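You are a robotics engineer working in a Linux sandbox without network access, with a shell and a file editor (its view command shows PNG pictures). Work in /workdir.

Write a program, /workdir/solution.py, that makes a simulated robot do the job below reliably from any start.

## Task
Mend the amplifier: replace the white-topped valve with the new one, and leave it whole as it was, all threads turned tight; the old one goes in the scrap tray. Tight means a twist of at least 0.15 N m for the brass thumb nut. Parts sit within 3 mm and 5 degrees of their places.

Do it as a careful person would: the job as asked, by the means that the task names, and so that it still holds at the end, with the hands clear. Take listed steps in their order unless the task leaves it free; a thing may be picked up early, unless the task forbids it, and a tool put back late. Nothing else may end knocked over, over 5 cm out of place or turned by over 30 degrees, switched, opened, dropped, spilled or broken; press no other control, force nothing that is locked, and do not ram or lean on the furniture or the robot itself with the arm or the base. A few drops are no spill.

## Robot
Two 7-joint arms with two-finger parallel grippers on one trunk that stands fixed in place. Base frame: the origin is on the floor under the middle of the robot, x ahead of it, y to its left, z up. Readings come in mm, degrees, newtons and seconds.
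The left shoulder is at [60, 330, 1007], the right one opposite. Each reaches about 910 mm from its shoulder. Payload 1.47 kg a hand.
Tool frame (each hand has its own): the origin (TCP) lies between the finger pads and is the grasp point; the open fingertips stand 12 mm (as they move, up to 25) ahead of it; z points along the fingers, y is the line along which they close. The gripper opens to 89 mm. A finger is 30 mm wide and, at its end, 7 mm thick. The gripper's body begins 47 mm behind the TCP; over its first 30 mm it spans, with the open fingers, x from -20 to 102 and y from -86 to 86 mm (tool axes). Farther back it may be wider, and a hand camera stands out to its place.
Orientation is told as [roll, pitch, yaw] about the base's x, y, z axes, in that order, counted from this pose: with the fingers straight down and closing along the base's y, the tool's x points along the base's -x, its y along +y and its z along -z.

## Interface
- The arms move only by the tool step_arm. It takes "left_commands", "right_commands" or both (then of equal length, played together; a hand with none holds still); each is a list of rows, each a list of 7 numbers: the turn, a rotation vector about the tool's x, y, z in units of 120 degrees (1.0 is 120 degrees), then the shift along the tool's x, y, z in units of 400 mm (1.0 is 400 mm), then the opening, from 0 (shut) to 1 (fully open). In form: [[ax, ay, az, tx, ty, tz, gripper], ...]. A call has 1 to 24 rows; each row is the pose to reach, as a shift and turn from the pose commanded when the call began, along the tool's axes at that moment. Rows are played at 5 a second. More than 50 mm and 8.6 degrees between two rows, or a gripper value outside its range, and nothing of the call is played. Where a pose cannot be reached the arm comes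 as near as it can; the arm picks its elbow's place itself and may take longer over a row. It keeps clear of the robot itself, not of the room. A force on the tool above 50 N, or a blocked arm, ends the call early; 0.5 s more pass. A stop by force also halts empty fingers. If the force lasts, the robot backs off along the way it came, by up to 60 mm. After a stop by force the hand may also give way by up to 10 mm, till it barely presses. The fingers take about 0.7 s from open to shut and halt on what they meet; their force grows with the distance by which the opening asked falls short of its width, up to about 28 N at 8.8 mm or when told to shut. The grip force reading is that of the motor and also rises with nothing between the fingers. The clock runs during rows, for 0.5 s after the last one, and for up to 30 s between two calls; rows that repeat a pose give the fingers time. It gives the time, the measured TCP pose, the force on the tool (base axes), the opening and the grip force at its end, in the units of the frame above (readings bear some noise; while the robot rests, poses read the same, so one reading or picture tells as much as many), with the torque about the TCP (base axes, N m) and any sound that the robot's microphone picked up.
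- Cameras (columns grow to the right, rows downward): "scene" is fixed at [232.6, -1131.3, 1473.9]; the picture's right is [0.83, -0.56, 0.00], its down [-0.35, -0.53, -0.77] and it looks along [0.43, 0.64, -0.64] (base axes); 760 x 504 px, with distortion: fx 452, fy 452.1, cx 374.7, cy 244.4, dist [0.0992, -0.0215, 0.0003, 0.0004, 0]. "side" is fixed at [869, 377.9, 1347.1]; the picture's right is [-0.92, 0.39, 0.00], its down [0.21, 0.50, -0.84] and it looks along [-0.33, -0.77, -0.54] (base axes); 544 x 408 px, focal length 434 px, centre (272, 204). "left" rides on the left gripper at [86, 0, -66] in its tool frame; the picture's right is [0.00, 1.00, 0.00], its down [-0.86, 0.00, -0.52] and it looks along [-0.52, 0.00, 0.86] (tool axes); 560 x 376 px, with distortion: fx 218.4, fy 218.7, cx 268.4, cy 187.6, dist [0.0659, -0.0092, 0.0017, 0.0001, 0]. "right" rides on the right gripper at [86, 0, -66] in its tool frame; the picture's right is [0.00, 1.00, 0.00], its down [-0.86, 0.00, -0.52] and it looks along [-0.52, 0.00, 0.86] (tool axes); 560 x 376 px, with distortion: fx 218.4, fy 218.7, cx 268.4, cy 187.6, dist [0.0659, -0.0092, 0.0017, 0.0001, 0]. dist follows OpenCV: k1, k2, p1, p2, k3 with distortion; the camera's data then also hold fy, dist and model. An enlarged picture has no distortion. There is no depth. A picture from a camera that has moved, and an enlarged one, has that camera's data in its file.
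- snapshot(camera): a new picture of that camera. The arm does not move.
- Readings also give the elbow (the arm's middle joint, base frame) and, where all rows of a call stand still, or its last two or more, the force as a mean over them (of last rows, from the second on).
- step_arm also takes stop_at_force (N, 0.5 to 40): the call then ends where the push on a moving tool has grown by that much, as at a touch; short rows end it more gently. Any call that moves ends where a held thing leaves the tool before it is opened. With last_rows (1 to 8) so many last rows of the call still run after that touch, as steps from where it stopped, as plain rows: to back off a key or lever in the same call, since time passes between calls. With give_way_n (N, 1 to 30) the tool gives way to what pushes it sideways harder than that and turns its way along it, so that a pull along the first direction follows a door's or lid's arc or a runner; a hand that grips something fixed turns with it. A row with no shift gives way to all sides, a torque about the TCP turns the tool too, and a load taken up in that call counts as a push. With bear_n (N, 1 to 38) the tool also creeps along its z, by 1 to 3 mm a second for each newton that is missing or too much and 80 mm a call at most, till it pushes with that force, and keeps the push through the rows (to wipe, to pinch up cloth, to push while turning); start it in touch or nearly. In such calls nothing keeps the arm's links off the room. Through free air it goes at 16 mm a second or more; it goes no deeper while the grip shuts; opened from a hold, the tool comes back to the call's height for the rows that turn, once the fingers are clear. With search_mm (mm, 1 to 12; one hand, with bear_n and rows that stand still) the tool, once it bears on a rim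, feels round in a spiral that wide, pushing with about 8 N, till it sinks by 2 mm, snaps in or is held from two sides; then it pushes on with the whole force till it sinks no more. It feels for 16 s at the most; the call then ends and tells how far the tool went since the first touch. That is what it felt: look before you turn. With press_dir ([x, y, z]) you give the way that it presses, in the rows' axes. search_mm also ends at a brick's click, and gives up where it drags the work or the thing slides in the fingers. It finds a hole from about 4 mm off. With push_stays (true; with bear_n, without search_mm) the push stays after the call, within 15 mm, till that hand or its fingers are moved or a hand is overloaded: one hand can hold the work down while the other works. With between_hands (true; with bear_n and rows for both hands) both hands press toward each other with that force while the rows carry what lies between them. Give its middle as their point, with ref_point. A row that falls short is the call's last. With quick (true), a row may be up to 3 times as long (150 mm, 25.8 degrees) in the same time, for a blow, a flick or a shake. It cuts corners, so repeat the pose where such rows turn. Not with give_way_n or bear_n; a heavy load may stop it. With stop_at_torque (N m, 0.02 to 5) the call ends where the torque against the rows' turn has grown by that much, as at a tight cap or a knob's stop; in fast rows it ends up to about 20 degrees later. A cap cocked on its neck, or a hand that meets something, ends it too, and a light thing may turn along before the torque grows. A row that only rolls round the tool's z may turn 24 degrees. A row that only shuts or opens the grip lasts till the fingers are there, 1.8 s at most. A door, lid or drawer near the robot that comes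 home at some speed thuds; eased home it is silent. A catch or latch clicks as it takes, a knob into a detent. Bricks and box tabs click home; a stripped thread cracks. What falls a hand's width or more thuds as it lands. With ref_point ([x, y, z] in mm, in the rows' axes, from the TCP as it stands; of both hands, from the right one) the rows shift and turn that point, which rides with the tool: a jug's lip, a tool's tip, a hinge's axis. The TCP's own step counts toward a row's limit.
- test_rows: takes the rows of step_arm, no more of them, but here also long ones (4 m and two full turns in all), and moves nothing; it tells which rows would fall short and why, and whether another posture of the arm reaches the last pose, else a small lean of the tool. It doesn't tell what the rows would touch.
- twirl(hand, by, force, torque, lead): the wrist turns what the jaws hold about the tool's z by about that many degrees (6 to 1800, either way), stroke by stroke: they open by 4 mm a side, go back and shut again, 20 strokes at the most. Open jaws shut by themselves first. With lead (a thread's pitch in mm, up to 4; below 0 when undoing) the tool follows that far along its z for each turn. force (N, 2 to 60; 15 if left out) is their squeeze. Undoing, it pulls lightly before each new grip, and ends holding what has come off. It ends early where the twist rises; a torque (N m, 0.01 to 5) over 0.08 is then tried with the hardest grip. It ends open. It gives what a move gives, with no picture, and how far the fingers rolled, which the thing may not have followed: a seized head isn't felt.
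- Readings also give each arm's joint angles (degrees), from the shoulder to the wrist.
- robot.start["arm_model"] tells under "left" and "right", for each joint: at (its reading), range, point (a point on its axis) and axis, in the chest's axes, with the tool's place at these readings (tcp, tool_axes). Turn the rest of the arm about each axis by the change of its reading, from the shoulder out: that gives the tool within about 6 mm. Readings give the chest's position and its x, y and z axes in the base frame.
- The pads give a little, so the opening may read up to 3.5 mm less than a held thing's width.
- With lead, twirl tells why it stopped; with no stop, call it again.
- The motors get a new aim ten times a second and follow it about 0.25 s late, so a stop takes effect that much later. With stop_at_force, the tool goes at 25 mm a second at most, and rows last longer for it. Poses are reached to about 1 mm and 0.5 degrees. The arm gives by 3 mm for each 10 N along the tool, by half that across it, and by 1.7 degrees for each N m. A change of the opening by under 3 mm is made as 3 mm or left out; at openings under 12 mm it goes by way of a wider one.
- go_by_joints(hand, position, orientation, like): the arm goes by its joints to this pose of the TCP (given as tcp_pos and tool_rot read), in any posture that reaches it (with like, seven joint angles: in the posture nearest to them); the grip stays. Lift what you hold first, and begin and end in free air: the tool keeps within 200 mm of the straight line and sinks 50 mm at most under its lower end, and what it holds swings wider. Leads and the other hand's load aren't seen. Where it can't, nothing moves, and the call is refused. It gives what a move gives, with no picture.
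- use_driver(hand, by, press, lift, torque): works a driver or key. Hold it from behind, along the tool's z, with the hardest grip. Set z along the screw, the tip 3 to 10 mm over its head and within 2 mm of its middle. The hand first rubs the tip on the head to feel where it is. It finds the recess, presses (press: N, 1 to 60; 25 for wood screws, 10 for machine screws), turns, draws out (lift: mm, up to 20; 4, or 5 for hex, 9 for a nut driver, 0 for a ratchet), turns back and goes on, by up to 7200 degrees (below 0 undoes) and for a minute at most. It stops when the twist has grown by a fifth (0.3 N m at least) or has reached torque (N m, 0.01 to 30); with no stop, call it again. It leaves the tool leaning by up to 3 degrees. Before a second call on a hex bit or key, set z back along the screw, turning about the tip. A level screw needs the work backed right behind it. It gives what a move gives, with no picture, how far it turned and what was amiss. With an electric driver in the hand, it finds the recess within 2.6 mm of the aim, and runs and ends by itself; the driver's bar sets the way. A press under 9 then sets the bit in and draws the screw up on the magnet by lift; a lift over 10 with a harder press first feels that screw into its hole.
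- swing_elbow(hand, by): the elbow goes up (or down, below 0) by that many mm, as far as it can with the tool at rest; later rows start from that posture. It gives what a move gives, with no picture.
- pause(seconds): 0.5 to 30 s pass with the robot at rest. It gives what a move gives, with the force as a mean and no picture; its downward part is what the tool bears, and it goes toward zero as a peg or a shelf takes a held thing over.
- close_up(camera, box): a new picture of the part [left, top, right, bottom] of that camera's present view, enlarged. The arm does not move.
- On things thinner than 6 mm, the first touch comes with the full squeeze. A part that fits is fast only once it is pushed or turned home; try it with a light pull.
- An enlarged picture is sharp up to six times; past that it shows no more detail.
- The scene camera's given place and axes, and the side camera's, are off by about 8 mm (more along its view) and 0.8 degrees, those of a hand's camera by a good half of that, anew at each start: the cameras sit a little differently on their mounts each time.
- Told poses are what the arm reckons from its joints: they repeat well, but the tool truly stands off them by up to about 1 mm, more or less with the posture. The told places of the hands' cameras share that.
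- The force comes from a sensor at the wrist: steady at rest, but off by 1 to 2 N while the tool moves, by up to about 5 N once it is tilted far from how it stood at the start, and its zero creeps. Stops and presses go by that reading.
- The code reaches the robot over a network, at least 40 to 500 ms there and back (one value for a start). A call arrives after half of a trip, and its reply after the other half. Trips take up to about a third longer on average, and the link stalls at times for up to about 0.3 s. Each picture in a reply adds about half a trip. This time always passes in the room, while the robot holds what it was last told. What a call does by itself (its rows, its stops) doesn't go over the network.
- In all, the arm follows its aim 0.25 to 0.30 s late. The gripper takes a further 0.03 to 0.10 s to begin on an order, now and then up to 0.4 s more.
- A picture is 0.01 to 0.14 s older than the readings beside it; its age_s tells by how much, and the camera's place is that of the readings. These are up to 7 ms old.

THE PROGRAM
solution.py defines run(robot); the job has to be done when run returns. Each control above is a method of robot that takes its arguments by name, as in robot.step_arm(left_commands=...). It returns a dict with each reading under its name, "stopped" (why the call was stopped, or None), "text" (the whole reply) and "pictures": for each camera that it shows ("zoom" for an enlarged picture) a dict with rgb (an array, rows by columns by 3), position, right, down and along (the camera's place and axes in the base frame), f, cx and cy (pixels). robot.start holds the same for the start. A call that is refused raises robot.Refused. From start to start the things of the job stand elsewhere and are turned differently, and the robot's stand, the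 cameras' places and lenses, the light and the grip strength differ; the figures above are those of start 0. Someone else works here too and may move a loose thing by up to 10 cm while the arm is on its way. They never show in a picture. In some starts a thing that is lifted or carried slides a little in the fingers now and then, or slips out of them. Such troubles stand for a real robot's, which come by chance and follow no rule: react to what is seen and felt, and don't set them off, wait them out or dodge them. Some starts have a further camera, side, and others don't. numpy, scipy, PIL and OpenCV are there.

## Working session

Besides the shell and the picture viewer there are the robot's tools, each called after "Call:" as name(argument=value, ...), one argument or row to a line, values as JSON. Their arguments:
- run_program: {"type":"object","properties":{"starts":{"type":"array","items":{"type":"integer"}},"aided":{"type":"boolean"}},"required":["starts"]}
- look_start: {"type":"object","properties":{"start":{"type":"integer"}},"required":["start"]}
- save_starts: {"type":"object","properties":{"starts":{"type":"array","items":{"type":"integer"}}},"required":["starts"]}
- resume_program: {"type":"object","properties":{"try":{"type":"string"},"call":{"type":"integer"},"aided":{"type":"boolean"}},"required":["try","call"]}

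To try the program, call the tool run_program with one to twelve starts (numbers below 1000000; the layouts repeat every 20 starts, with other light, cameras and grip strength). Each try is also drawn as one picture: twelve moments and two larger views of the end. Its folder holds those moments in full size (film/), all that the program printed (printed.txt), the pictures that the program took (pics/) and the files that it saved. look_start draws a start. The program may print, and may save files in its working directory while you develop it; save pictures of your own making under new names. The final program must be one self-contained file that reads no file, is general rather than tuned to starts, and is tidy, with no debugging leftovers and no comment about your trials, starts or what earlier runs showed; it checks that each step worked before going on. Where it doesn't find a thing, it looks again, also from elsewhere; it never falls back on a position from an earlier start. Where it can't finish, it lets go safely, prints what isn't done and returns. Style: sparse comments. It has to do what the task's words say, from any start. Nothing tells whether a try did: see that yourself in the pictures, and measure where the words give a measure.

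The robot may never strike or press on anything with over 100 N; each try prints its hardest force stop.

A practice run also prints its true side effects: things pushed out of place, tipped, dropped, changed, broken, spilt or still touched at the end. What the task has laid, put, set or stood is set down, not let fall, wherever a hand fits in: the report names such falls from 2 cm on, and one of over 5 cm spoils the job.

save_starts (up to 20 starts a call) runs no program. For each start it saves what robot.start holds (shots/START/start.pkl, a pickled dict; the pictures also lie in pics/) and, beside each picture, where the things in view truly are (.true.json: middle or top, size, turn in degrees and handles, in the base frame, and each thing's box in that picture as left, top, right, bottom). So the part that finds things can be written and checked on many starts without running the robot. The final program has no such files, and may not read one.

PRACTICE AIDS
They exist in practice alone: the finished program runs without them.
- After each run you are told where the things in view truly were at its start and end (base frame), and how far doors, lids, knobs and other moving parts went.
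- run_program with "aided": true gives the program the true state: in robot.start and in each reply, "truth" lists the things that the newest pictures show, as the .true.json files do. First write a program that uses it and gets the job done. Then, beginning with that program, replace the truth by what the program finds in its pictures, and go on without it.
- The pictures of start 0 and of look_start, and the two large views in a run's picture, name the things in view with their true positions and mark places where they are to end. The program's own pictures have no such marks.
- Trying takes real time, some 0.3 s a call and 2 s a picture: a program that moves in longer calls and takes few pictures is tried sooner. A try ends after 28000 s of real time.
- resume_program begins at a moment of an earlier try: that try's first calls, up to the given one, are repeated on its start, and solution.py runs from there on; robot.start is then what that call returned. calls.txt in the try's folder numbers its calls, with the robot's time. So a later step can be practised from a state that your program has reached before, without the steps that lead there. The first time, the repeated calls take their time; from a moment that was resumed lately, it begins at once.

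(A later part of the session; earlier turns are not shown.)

View /workdir/dev/a.png

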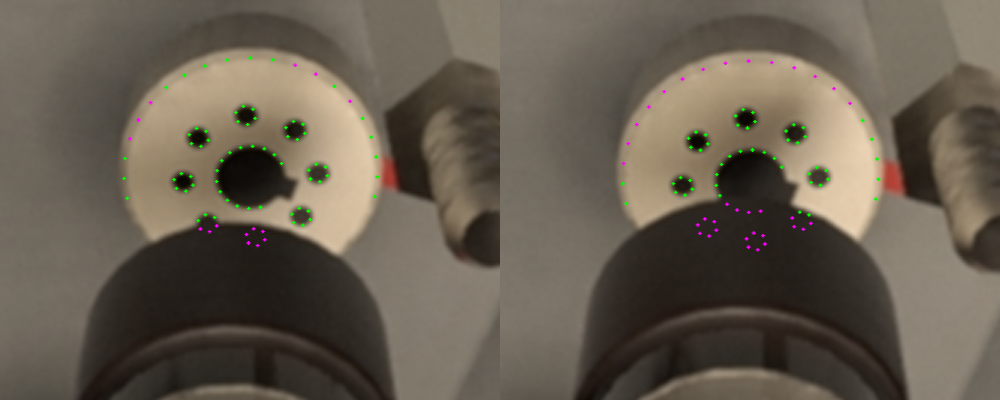

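Call:
run_program(
  starts=[0,3,4,7,11,14],
  aided=true,
)

```text
start 0: the program ran to its end; ended at 380 s after 168 calls; force stops 0; side effects: none; picture: runs/013_start0/film.png
truly, at the start (base frame, mm): valve power amplifier middle [706.0, -376.0, 821.0], turned -99.0 degrees; retaining bar middle [666.0, -370.0, 884.0], turned -99.0 degrees; valve middle [672.0, -334.0, 840.0], turned -99.0 degrees; valve middle [516.0, -828.0, 755.0], turned -2.0 degrees; brass thumb nut middle [678.0, -289.0, 897.0], turned -99.0 degrees; brass thumb nut middle [654.0, -451.0, 897.0], turned -99.0 degrees; white-topped valve middle [661.0, -405.0, 840.0], turned -99.0 degrees; poweramp scrap top [627.0, -109.0, 744.0], turned -113.0 degrees; scrap tray middle [627.0, -109.0, 755.0], turned -113.0 degrees; power amplifier level knob middle [604.0, -433.0, 771.0], turned to 100.0 degrees (shut 0.0, open 270.0); power amplifier presence knob middle [597.0, -478.0, 771.0], turned to 100.0 degrees (shut 0.0, open 270.0)
truly, at the end (base frame, mm): valve power amplifier middle [706.0, -376.0, 821.0], turned -99.0 degrees; retaining bar middle [690.0, -689.0, 746.0], turned 165.0 degrees; valve middle [672.0, -334.0, 840.0], turned -99.0 degrees; valve middle [516.0, -828.0, 755.0], turned -2.0 degrees; brass thumb nut middle [631.0, 30.0, 746.0], turned 1.0 degrees; brass thumb nut middle [650.0, -611.0, 746.0], turned -115.0 degrees; white-topped valve middle [632.0, -115.0, 759.0], turned 29.0 degrees; poweramp scrap top [627.0, -109.0, 744.0], turned -113.0 degrees; scrap tray middle [627.0, -109.0, 755.0], turned -113.0 degrees; power amplifier level knob middle [604.0, -433.0, 771.0], turned to 100.0 degrees (shut 0.0, open 270.0); power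 amplifier presence knob middle [597.0, -477.0, 771.0], turned to 100.0 degrees (shut 0.0, open 270.0)
truly, parts that move: power amplifier level knob turns from 0 (shut) to 270 (open) degrees: 100 at the start, 100 to 100 on the way, 100 at the end; power amplifier presence knob turns from 0 (shut) to 270 (open) degrees: 100 at the start, 100 to 100 on the way, 100 at the end
Setback: the right hand did not get where it was sent
Setback: no hand can bring the new valve where it belongs
Setback: no hand can bring the new valve where it belongs
Setback: no hand can bring the new valve where it belongs
Not done from: plug in the new valve

start 3: the program ran to its end; ended at 655 s after 325 calls; force stops 0; side effects: none; picture: runs/013_start3/film.png
truly, at the start (base frame, mm): valve power amplifier middle [681.0, -245.0, 821.0], turned -93.0 degrees; retaining bar middle [641.0, -243.0, 884.0], turned -93.0 degrees; valve middle [643.0, -207.0, 840.0], turned -93.0 degrees; valve middle [603.0, -633.0, 755.0], turned -93.0 degrees; brass thumb nut middle [645.0, -162.0, 897.0], turned -93.0 degrees; brass thumb nut middle [637.0, -325.0, 897.0], turned -93.0 degrees; white-topped valve middle [639.0, -279.0, 840.0], turned -93.0 degrees; poweramp scrap top [624.0, 204.0, 744.0], turned -68.0 degrees
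truly, at the end (base frame, mm): valve power amplifier middle [681.0, -245.0, 821.0], turned -93.0 degrees; retaining bar middle [641.0, -243.0, 884.0], turned -93.0 degrees; valve middle [643.0, -207.0, 840.0], turned -93.0 degrees; valve middle [640.0, -279.0, 840.0], turned -91.0 degrees; brass thumb nut middle [645.0, -161.0, 897.0], turned 20.0 degrees; brass thumb nut middle [637.0, -325.0, 897.0], turned 86.0 degrees; white-topped valve middle [629.0, 199.0, 759.0], turned -104.0 degrees; poweramp scrap top [624.0, 204.0, 744.0], turned -68.0 degrees; power amplifier presence knob middle [583.0, -358.0, 771.0], turned to 100.0 degrees (shut 0.0, open 270.0); power amplifier level knob middle [586.0, -313.0, 771.0], turned to 100.0 degrees (shut 0.0, open 270.0)
truly, parts that move: power amplifier level knob turns from 0 (shut) to 270 (open) degrees: 100 at the start, 100 to 100 on the way, 100 at the end; power amplifier presence knob turns from 0 (shut) to 270 (open) degrees: 100 at the start, 100 to 100 on the way, 100 at the end
done, calls 325

start 4: the program ran to its end; ended at 517 s after 239 calls; force stops 1, the hardest at 76 N; side effects: poweramp valve b is still touched; picture: runs/013_start4/film.png
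truly, at the start (base frame, mm): valve power amplifier middle [661.0, 7.0, 821.0], turned -92.0 degrees; retaining bar middle [621.0, 8.0, 884.0], turned -92.0 degrees; valve middle [622.0, 44.0, 840.0], turned -92.0 degrees; valve middle [576.0, -383.0, 755.0], turned -176.0 degrees; brass thumb nut middle [623.0, 90.0, 897.0], turned -92.0 degrees; brass thumb nut middle [618.0, -74.0, 897.0], turned -92.0 degrees; white-topped valve middle [620.0, -28.0, 840.0], turned -92.0 degrees; poweramp scrap top [625.0, 262.0, 744.0], turned -90.0 degrees; power amplifier presence knob middle [565.0, -107.0, 771.0], turned to 100.0 degrees (shut 0.0, open 270.0); power amplifier level knob middle [567.0, -62.0, 771.0], turned to 100.0 degrees (shut 0.0, open 270.0)
truly, at the end (base frame, mm): valve power amplifier middle [661.0, 7.0, 821.0], turned -92.0 degrees; retaining bar middle [749.0, 350.0, 746.0], turned -60.0 degrees; valve middle [622.0, 44.0, 840.0], turned -92.0 degrees; valve middle [623.0, -32.0, 880.0], turned -96.0 degrees; brass thumb nut middle [630.0, 390.0, 746.0], turned 6.0 degrees; brass thumb nut middle [632.0, -210.0, 746.0], turned -133.0 degrees; white-topped valve middle [635.0, 267.0, 759.0], turned 112.0 degrees; poweramp scrap top [625.0, 262.0, 744.0], turned -90.0 degrees; power amplifier level knob middle [567.0, -62.0, 771.0], turned to 100.0 degrees (shut 0.0, open 270.0); power amplifier presence knob middle [565.0, -107.0, 771.0], turned to 100.0 degrees (shut 0.0, open 270.0); amplifier leaflet middle [938.0, -17.0, 873.0], turned -95.0 degrees; scrap tray middle [625.0, 262.0, 755.0], turned -90.0 degrees; valve holder middle [661.0, -340.0, 752.0], turned -85.0 degrees
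truly, parts that move: power amplifier presence knob turns from 0 (shut) to 270 (open) degrees: 100 at the start, 100 to 100 on the way, 100 at the end; power amplifier level knob turns from 0 (shut) to 270 (open) degrees: 100 at the start, 100 to 100 on the way, 100 at the end
Setback: the amplifier was not recognised
Setback: the amplifier was not recognised
Setback: the right hand did not get where it was sent
Setback: the new valve did not go into its place
Setback: the new valve did not go into its place
Setback: the new valve did not go into its place
Not done from: plug in the new valve

start 7: the program ran to its end; ended at 380 s after 168 calls; force stops 0; side effects: none; picture: runs/013_start7/film.png
truly, at the start (base frame, mm): valve power amplifier middle [662.0, 187.0, 821.0], turned -76.0 degrees; retaining bar middle [623.0, 177.0, 884.0], turned -76.0 degrees; valve middle [615.0, 212.0, 840.0], turned -76.0 degrees; valve middle [565.0, -18.0, 755.0], turned 127.0 degrees; brass thumb nut middle [603.0, 257.0, 897.0], turned -76.0 degrees; brass thumb nut middle [643.0, 98.0, 897.0], turned -76.0 degrees; white-topped valve middle [632.0, 142.0, 840.0], turned -76.0 degrees; poweramp scrap top [613.0, 539.0, 744.0], turned -93.0 degrees; power amplifier presence knob middle [601.0, 51.0, 771.0], turned to 100.0 degrees (shut 0.0, open 270.0); power amplifier level knob middle [590.0, 95.0, 771.0], turned to 100.0 degrees (shut 0.0, open 270.0); valve holder middle [631.0, -96.0, 752.0], turned -93.0 degrees
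truly, at the end (base frame, mm): valve power amplifier middle [662.0, 187.0, 821.0], turned -76.0 degrees; retaining bar middle [691.0, 690.0, 746.0], turned 0.0 degrees; valve middle [615.0, 212.0, 840.0], turned -76.0 degrees; valve middle [565.0, -18.0, 755.0], turned 127.0 degrees; brass thumb nut middle [730.0, 411.0, 746.0], turned 41.0 degrees; brass thumb nut middle [651.0, 411.0, 746.0], turned 88.0 degrees; white-topped valve middle [597.0, 547.0, 759.0], turned -147.0 degrees; poweramp scrap top [613.0, 539.0, 744.0], turned -93.0 degrees; scrap tray middle [613.0, 539.0, 755.0], turned -93.0 degrees; amplifier leaflet middle [942.0, 289.0, 873.0], turned -82.0 degrees; power amplifier level knob middle [590.0, 95.0, 771.0], turned to 100.0 degrees (shut 0.0, open 270.0); power amplifier presence knob middle [601.0, 51.0, 771.0], turned to 100.0 degrees (shut 0.0, open 270.0)
truly, parts that move: power amplifier presence knob turns from 0 (shut) to 270 (open) degrees: 100 at the start, 100 to 100 on the way, 100 at the end; power amplifier level knob turns from 0 (shut) to 270 (open) degrees: 100 at the start, 100 to 100 on the way, 100 at the end
Setback: the new valve is no longer in its place
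Setback: no hand can bring the new valve where it belongs
Setback: no hand can bring the new valve where it belongs
Not done from: plug in the new valve

start 11: the program ran to its end; ended at 533 s after 251 calls; force stops 0; side effects: none; picture: runs/013_start11/film.png
truly, at the start (base frame, mm): valve power amplifier middle [678.0, 70.0, 821.0], turned -48.0 degrees; retaining bar middle [648.0, 43.0, 884.0], turned -48.0 degrees; valve middle [624.0, 70.0, 840.0], turned -48.0 degrees; valve middle [531.0, -219.0, 755.0], turned 7.0 degrees; brass thumb nut middle [594.0, 105.0, 897.0], turned -48.0 degrees; brass thumb nut middle [703.0, -18.0, 897.0], turned -48.0 degrees; white-topped valve middle [672.0, 16.0, 840.0], turned -48.0 degrees; poweramp scrap top [643.0, 463.0, 744.0], turned -61.0 degrees
truly, at the end (base frame, mm): valve power amplifier middle [678.0, 70.0, 821.0], turned -48.0 degrees; retaining bar middle [750.0, -250.0, 746.0], turned 60.0 degrees; valve middle [624.0, 70.0, 840.0], turned -48.0 degrees; valve middle [531.0, -219.0, 755.0], turned 7.0 degrees; brass thumb nut middle [590.0, -31.0, 746.0], turned -104.0 degrees; brass thumb nut middle [590.0, -91.0, 746.0], turned -28.0 degrees; white-topped valve middle [641.0, 471.0, 759.0], turned -25.0 degrees; poweramp scrap top [643.0, 463.0, 744.0], turned -61.0 degrees; scrap tray middle [643.0, 463.0, 755.0], turned -61.0 degrees; amplifier leaflet middle [960.0, 131.0, 873.0], turned -91.0 degrees
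truly, parts that move: power amplifier level knob turns from 0 (shut) to 270 (open) degrees: 100 at the start, 100 to 100 on the way, 100 at the end; power amplifier presence knob turns from 0 (shut) to 270 (open) degrees: 100 at the start, 100 to 100 on the way, 100 at the end
Setback: the amplifier was not recognised
Setback: the fingers missed the first nut
Setback: the new valve is no longer in its place
Setback: no hand can bring the new valve where it belongs
Setback: no hand can bring the new valve where it belongs
Not done from: plug in the new valve

start 14: the program ran to its end; ended at 324 s after 158 calls; force stops 0; side effects: none; picture: runs/013_start14/film.png
truly, at the start (base frame, mm): valve power amplifier middle [664.0, 334.0, 821.0], turned -44.0 degrees; retaining bar middle [637.0, 305.0, 884.0], turned -44.0 degrees; valve middle [611.0, 330.0, 840.0], turned -44.0 degrees; valve middle [690.0, 33.0, 755.0], turned 41.0 degrees; brass thumb nut middle [578.0, 362.0, 897.0], turned -44.0 degrees; brass thumb nut middle [696.0, 248.0, 897.0], turned -44.0 degrees; white-topped valve middle [663.0, 280.0, 840.0], turned -44.0 degrees; poweramp scrap top [292.0, 564.0, 744.0], turned -41.0 degrees; scrap tray middle [292.0, 564.0, 755.0], turned -41.0 degrees
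truly, at the end (base frame, mm): valve power amplifier middle [664.0, 334.0, 821.0], turned -44.0 degrees; retaining bar middle [571.0, 630.0, 746.0], turned 44.0 degrees; valve middle [611.0, 330.0, 840.0], turned -44.0 degrees; valve middle [690.0, 33.0, 755.0], turned 41.0 degrees; brass thumb nut middle [516.0, 433.0, 751.0], turned 113.0 degrees; brass thumb nut middle [471.0, 470.0, 746.0], turned 31.0 degrees; white-topped valve middle [289.0, 554.0, 759.0], turned 145.0 degrees; poweramp scrap top [292.0, 564.0, 744.0], turned -41.0 degrees; scrap tray middle [292.0, 564.0, 755.0], turned -41.0 degrees; power amplifier level knob middle [652.0, 218.0, 771.0], turned to 100.0 degrees (shut 0.0, open 270.0); power amplifier presence knob middle [685.0, 187.0, 771.0], turned to 100.0 degrees (shut 0.0, open 270.0); amplifier leaflet middle [857.0, 442.0, 873.0], turned -45.0 degrees
truly, parts that move: power amplifier level knob turns from 0 (shut) to 270 (open) degrees: 100 at the start, 100 to 100 on the way, 100 at the end; power amplifier presence knob turns from 0 (shut) to 270 (open) degrees: 100 at the start, 100 to 100 on the way, 100 at the end
Setback: the left hand did not get where it was sent
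Setback: no hand can bring the new valve where it belongs
Setback: no hand can bring the new valve where it belongs
Setback: no hand can bring the new valve where it belongs
Not done from: plug in the new valve
```

```bash
cd /workdir; cat > dev/sb.sh <<'E'
#!/bin/bash
# sb.sh run [before]: lines before each setback
for d in /workdir/runs/$1; do echo "=== $d"; grep -v "regrip\|twist<unscrew" $d/trace.txt | grep -B${2:-3} "SETBACK\|Traceback" | sed -E 's/ T \[[^]]*\]//' | cut -c1-${3:-210}; done
E
chmod +x dev/sb.sh; dev/sb.sh 013_start4 4; dev/sb.sh 013_start0 3 | head -12;  dev/sb.sh 013_start14 3 | head -16
```

```text
=== /workdir/runs/013_start4
3 14 go_by l travel<face<calibrate<use<survey [620.5 -4.9 980.5] [-4.8 1.5 39.6] F [0.1 0.0 -0.5] o 88.7  
5 17 go_by l travel<face<calibrate<use<survey [645.8 -4.2 984.7] [-3.4 11.7 120.0] F [0.2 -0.3 0.1] o 88.7  
7 20 go_by l travel<face<calibrate<use<survey [655.9 13.6 984.5] [3.5 11.2 -177.4] F [0.2 0.0 0.1] o 88.7  
9 22 go_by l travel<face<calibrate<use<survey [642.2 35.9 982.1] [5.1 1.5 -97.1] F [0.1 -0.2 0.0] o 88.7  
# SETBACK the amplifier was not recognised
--
15 40 go_by r travel<face<calibrate<use<survey [333.5 -636.3 981.5] [-4.9 1.4 23.6] F [-0.1 0.2 -0.3] o 88.7  
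17 43 go_by r travel<face<calibrate<use<survey [361.2 -667.0 981.7] [-4.9 1.5 103.8] F [-0.3 -0.3 0.2] o 88.7  
19 46 go_by r travel<face<calibrate<use<survey [396.1 -631.0 981.8] [5.0 1.7 166.6] F [0.0 0.0 0.3] o 88.7  
21 49 go_by r travel<face<calibrate<use<survey [366.6 -603.6 981.5] [4.7 1.7 -113.4] F [-0.3 -0.1 0.2] o 88.7  
# SETBACK the amplifier was not recognised
--
82 184 step_ r lift<unscrew [619.0 -74.1 961.3] [0.1 0.0 -10.0] F [0.1 0.0 -0.5] o 23.1  
# route first nut 3.3 ('right', 'lean 0', array([ 0., -0., 27.]), 'goal', array([ 630., -210.,  740.]), 'tilt 0') 0.1s
83 186 step_ r glide<travel<carry<lay [619.1 -75.4 996.6] [0.1 0.0 -10.0] F [0.0 -0.5 -0.5] o 23.1  
84 189 go_by r travel<carry<lay<store<unscrew [622.9 -103.5 914.4] [-0.8 1.8 -118.1] F [-0.5 -2.8 4.6] o 22.8  stopped (right hand): the force on the tool passed its limit at 76 N (the readings are from after t
# SETBACK the right hand did not get where it was sent
--
221 449 step_ r glide<seat<plug_in [619.9 -30.5 895.6] [0.1 0.9 106.3] F [0.3 -0.5 -1.0] o 28.6  
222 450 step_ r seat<plug_in [619.9 -30.7 895.6] [0.1 0.9 106.3] F [0.3 -0.5 -0.8] o 28.6  
223 451 step_ r glide<seat<plug_in [620.1 -30.7 887.8] [0.1 0.9 106.3] F [0.5 -0.7 0.0] o 28.6 {'_force': 4} stopped in row 4 (right hand): force
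224 468 step_ r seat<plug_in [617.8 -29.9 887.5] [-0.1 1.2 106.6] F [0.9 -0.8 5.3] o 28.6 {'bear_n': 6, 'rch_mm': 3} the right tool went since the first touch: [-2.7, 0.4, -0.4]
# SETBACK the new valve did not go into its place
--
228 472 step_ r glide<seat<plug_in [619.5 -28.6 896.2] [0.3 0.8 106.1] F [0.2 -0.8 -0.7] o 28.6  
229 473 step_ r seat<plug_in [619.4 -28.6 896.3] [0.3 0.8 106.1] F [0.1 -0.9 -0.7] o 28.6  
230 475 step_ r glide<seat<plug_in [619.6 -28.2 887.4] [0.3 0.8 106.1] F [0.0 -0.8 0.0] o 28.6 {'_force': 4} stopped in row 5 (right hand): force
231 492 step_ r seat<plug_in [617.2 -28.7 887.3] [0.0 0.9 105.4] F [0.9 -0.5 4.8] o 28.6 {'bear_n': 6, 'rch_mm': 3} the right tool went since the first touch: [-2.4, -0.3, 0.0]
# SETBACK the new valve did not go into its place
--
235 496 step_ r glide<seat<plug_in [619.7 -29.2 896.6] [-0.1 -0.1 106.7] F [0.4 -0.6 -0.6] o 28.6  
236 497 step_ r seat<plug_in [619.8 -29.2 896.5] [-0.1 -0.1 106.7] F [0.3 -0.5 -0.4] o 28.6  
237 498 step_ r glide<seat<plug_in [620.0 -28.9 887.5] [-0.2 -0.2 106.5] F [0.1 -0.1 0.0] o 28.6 {'_force': 4} stopped in row 5 (right hand): force
238 516 step_ r seat<plug_in [621.8 -26.5 887.2] [0.4 -0.4 105.2] F [-0.2 1.1 4.7] o 28.6 {'bear_n': 6, 'rch_mm': 3} the right tool went since the first touch: [1.2, 1.9, -0.2]
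# SETBACK the new valve did not go into its place
=== /workdir/runs/013_start0
109 253 step_ r glide<travel<carry<lay [666.4 -373.9 985.0] [-0.1 9.9 -98.7] F [0.6 0.3 -0.8] o 38.8  
110 256 go_by r travel<carry<lay<store [686.4 -689.2 848.1] [-0.1 9.8 164.9] F [0.6 0.4 -0.9] o 38.8  
111 257 step_ r glide<travel<carry<lay<store [687.8 -689.7 817.4] [0.0 10.3 164.9] F [0.3 -0.1 0.8] o 38.8  
# SETBACK the right hand did not get where it was sent
--
# fit new valve reach 3 sup 0.45 moved [-3.1  0.5 -0. ] err [ 10.6 220.5 -84.7] yaw 165.0/-99.0 tilt 91.3/0 0.1s
# route new valve inf None 0.0s
# route new valve inf None 0.0s
# SETBACK no hand can bring the new valve where it belongs
--
164 368 step_ r glide<recover [661.7 -123.4 857.6] [2.0 21.4 -169.1] F [0.7 0.6 -0.1] o 55.2  
=== /workdir/runs/013_start14
# route second nut 2.9 ('left', 'lean 0', array([ 0.,  0., 27.]), 'goal', array([530., 550., 740.]), 'tilt 0') 0.1s
96 210 step_ l glide<travel<carry<lay [577.1 434.2 961.6] [-0.2 0.3 -29.6] F [-0.1 -0.3 0.0] o 22.9  
97 210 go_by l travel<carry<lay<store<unscrew [577.0 434.3 961.6] [-0.2 0.3 -29.6] F [-0.2 -0.4 0.0] o 0.0  stopped (left hand): the held thing left the tool
# SETBACK the left hand did not get where it was sent
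--
# fit new valve reach 3 sup 0.43 moved [-1.2  1.  -0. ] err [-267.5  234.   -84.7] yaw 135.0/-44.0 tilt 91.3/0 0.1s
# route new valve inf None 0.0s
# route new valve inf None 0.0s
# SETBACK no hand can bring the new valve where it belongs
--
154 314 step_ l glide<recover [390.4 510.8 849.8] [0.2 31.3 -50.1] F [-0.1 0.4 -0.3] o 54.3  
# route new valve inf None 0.0s
# route new valve inf None 0.0s
# SETBACK no hand can bring the new valve where it belongs
--
```

```bash
cd /workdir; dev/sb.sh 013_start7 8 | head -22; dev/sb.sh 013_start11 5 | head -26
```

```text
=== /workdir/runs/013_start7
# fit new valve reach 14 sup 0.53 moved [ -3.4 -16.    0.1] err [-52.4 372.  -84.6] yaw 60.0/-76.0 tilt 91.2/0 0.4s
# fit new valve reach 14 sup 0.31 moved [ -3.5 -16.3  -0.1] err [-52.5 371.7 -84.8] yaw -120.0/-76.0 tilt 91.2/0 0.4s
# fit new valve reach 3 sup 0.53 moved [0.4 0.2 0. ] err [-52.  372.2 -84.6] yaw 60.0/-76.0 tilt 91.2/0 0.2s
# route new valve 4.1 ('left', 'lean 55', array([-17.,  -0.,  38.]), 'goal', array([630., -97., 800.]), 'tilt 0') 0.1s
148 328 step_ l glide<travel<take<fetch<stand [530.4 619.7 858.9] [0.0 31.2 150.2] F [-0.3 -0.3 0.1] o 43.6  
149 332 go_by l travel<take<fetch<stand<plug_in [520.0 632.3 807.8] [0.6 -36.2 -48.9] F [-0.2 -0.2 0.2] o 43.6  
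150 333 step_ l set_jaws<take<fetch<stand<plug_in [520.0 632.1 807.8] [0.6 -36.2 -49.0] F [-0.1 -0.3 0.2] o 43.6  
# fit new valve reach 7 sup 0.29 moved [-2.3 -3.6 -0. ] err [-54.3 368.5 -84.6] yaw 60.0/-76.0 tilt 91.2/0 0.3s
# SETBACK the new valve is no longer in its place
--
# fit new valve reach 3 sup 0.27 moved [-0.1  0.1  0. ] err [-82.  261.3 -84.9] yaw -75.0/-76.0 tilt 91.3/0 0.1s
161 360 go_by l travel<face<find<stand<plug_in [516.8 564.5 967.4] [-10.3 13.5 73.0] F [-0.2 -0.1 0.5] o 55.4  
163 368 go_by l travel<face<identify<find<stand<plug_in [684.3 488.1 824.1] [0.1 31.3 -89.8] F [-0.2 -0.5 0.3] o 55.4  
# fit new valve reach 14 sup 0.29 moved [12.7 -6.1 -0.1] err [ 81.7 310.1 -84.8] yaw -180.0/-76.0 tilt 91.3/0 0.4s
# fit new valve reach 14 sup 0.30 moved [-15.8 -11.5   0.3] err [ 53.2 304.6 -84.4] yaw 0.0/-76.0 tilt 91.3/0 0.4s
# fit new valve reach 3 sup 0.41 moved [-2.7  0.2 -0. ] err [ 50.5 304.8 -84.4] yaw 0.0/-76.0 tilt 91.3/0 0.2s
# route new valve inf None 0.0s
# route new valve inf None 0.0s
# SETBACK no hand can bring the new valve where it belongs
165 373 step_ l set_jaws<recover [684.2 488.3 824.2] [0.0 31.3 -89.9] F [-0.2 -0.5 0.4] o 67.7  
166 375 step_ l glide<recover [684.0 472.9 850.3] [0.1 31.3 -89.9] F [-0.2 0.2 -0.3] o 67.7  
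=== /workdir/runs/013_start11
2 10 step_ l set_jaws<calibrate<use<survey [321.3 223.7 1137.1] [-0.1 0.1 -0.1] F [-0.1 0.0 0.0] o 88.9  
3 12 go_by l travel<face<calibrate<use<survey [650.9 37.9 980.1] [-4.9 1.6 44.0] F [-0.1 0.1 -0.3] o 88.9  
5 15 go_by l travel<face<calibrate<use<survey [676.9 40.9 985.1] [-3.5 11.4 124.4] F [-0.3 0.0 0.1] o 88.9  
7 18 go_by l travel<face<calibrate<use<survey [685.7 58.6 984.1] [3.4 11.5 -173.1] F [-0.1 0.0 -0.1] o 88.9  
9 20 go_by l travel<face<calibrate<use<survey [670.2 80.1 981.6] [5.2 1.6 -92.7] F [-0.2 0.0 0.0] o 88.9  
# SETBACK the amplifier was not recognised
--
23 54 step_ l set_jaws<take<unscrew [700.8 5.9 962.5] [-0.1 20.0 93.6] F [-0.4 0.2 0.0] o 33.5  
# fit first nut reach 7 sup 0.99 moved [-0.6  0.4  0. ] err [-1.1  0.7 -0.5] yaw 3.7/-48.0 tilt 0.0/0 0.1s
25 55 step_ l glide<take<unscrew [700.3 4.6 957.9] [-0.2 20.0 93.6] F [-0.4 0.0 0.3] o 33.5  
26 58 step_ l glide<take<unscrew [701.3 -9.7 920.7] [-0.1 20.0 93.6] F [-0.3 0.0 0.1] o 33.5 {'_force': 6} 
27 59 step_ l set_jaws<take<unscrew [702.2 -8.9 920.4] [-0.2 20.0 93.6] F [2.5 0.1 0.1] o 23.9  
# SETBACK the fingers missed the first nut
--
# route new valve 8.4 ('left', 'lean 90', array([-13.,   0., -27.]), 'goal', array([630., 610., 755.]), 'tilt 91') 0.3s
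232 499 go_by l travel<take<relay<fetch<stand<plug_in [701.6 463.0 848.5] [0.0 1.4 119.0] F [0.1 -0.1 0.0] o 42.9  
233 500 step_ l glide<travel<take<relay<fetch<stand [702.4 462.7 815.8] [0.0 1.4 119.1] F [-0.2 0.0 -0.1] o 42.9  
234 502 step_ l set_jaws<take<relay<fetch<stand<plug_in [701.4 462.3 813.8] [0.0 1.4 119.1] F [0.0 0.2 -0.1] o 42.9  
# fit new valve reach 7 sup 0.30 moved [ 1.2 10.3 -0.2] err [ 66.3 425.3 -84.7] yaw 30.0/-48.0 tilt 91.3/0 0.3s
# SETBACK the new valve is no longer in its place
--
# fit new valve reach 14 sup 0.57 moved [-16.1   3.7   0.3] err [ 65.1 422.8 -84.4] yaw -150.0/-48.0 tilt 91.3/0 0.3s
# fit new valve reach 14 sup 0.44 moved [-10.9  -5.5  -0. ] err [ 70.2 413.5 -84.7] yaw 30.0/-48.0 tilt 91.3/0 0.3s
# fit new valve reach 3 sup 0.57 moved [-0.  0.  0.] err [ 65.1 422.8 -84.4] yaw -150.0/-48.0 tilt 91.3/0 0.1s
# route new valve inf None 0.0s
```

```bash
cd /workdir; ls; wc -l src/*.py dev/*.py
```

```text
__pycache__
dev
pics
runs
shots
solution.py
src
start0
   126 src/10_geometry.py
    99 src/20_arm.py
   142 src/30_view.py
   140 src/32_edges.py
   275 src/40_things.py
   199 src/50_hand.py
   286 src/60_workshop.py
   224 src/70_repair.py
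    11 src/90_main.py
   101 dev/base.py
     7 dev/ed.py
    16 dev/kin0.py
    34 dev/layout.py
  1491 dev/lib.py
    67 dev/logs.py
    56 dev/main.py
    11 dev/mont.py
     1 dev/opt.py
    35 dev/rec.py
    14 dev/sheet.py
    11 dev/summ.py
    14 dev/t_cal.py
    22 dev/t_col.py
    57 dev/t_geo.py
    32 dev/t_geo0.py
    31 dev/t_geo2.py
    58 dev/t_geo3.py
    15 dev/t_ik.py
    13 dev/t_q.py
    24 dev/t_seek.py
    14 dev/t_spots.py
    10 dev/t_v.py
    70 dev/x_collect.py
  3706 total
```

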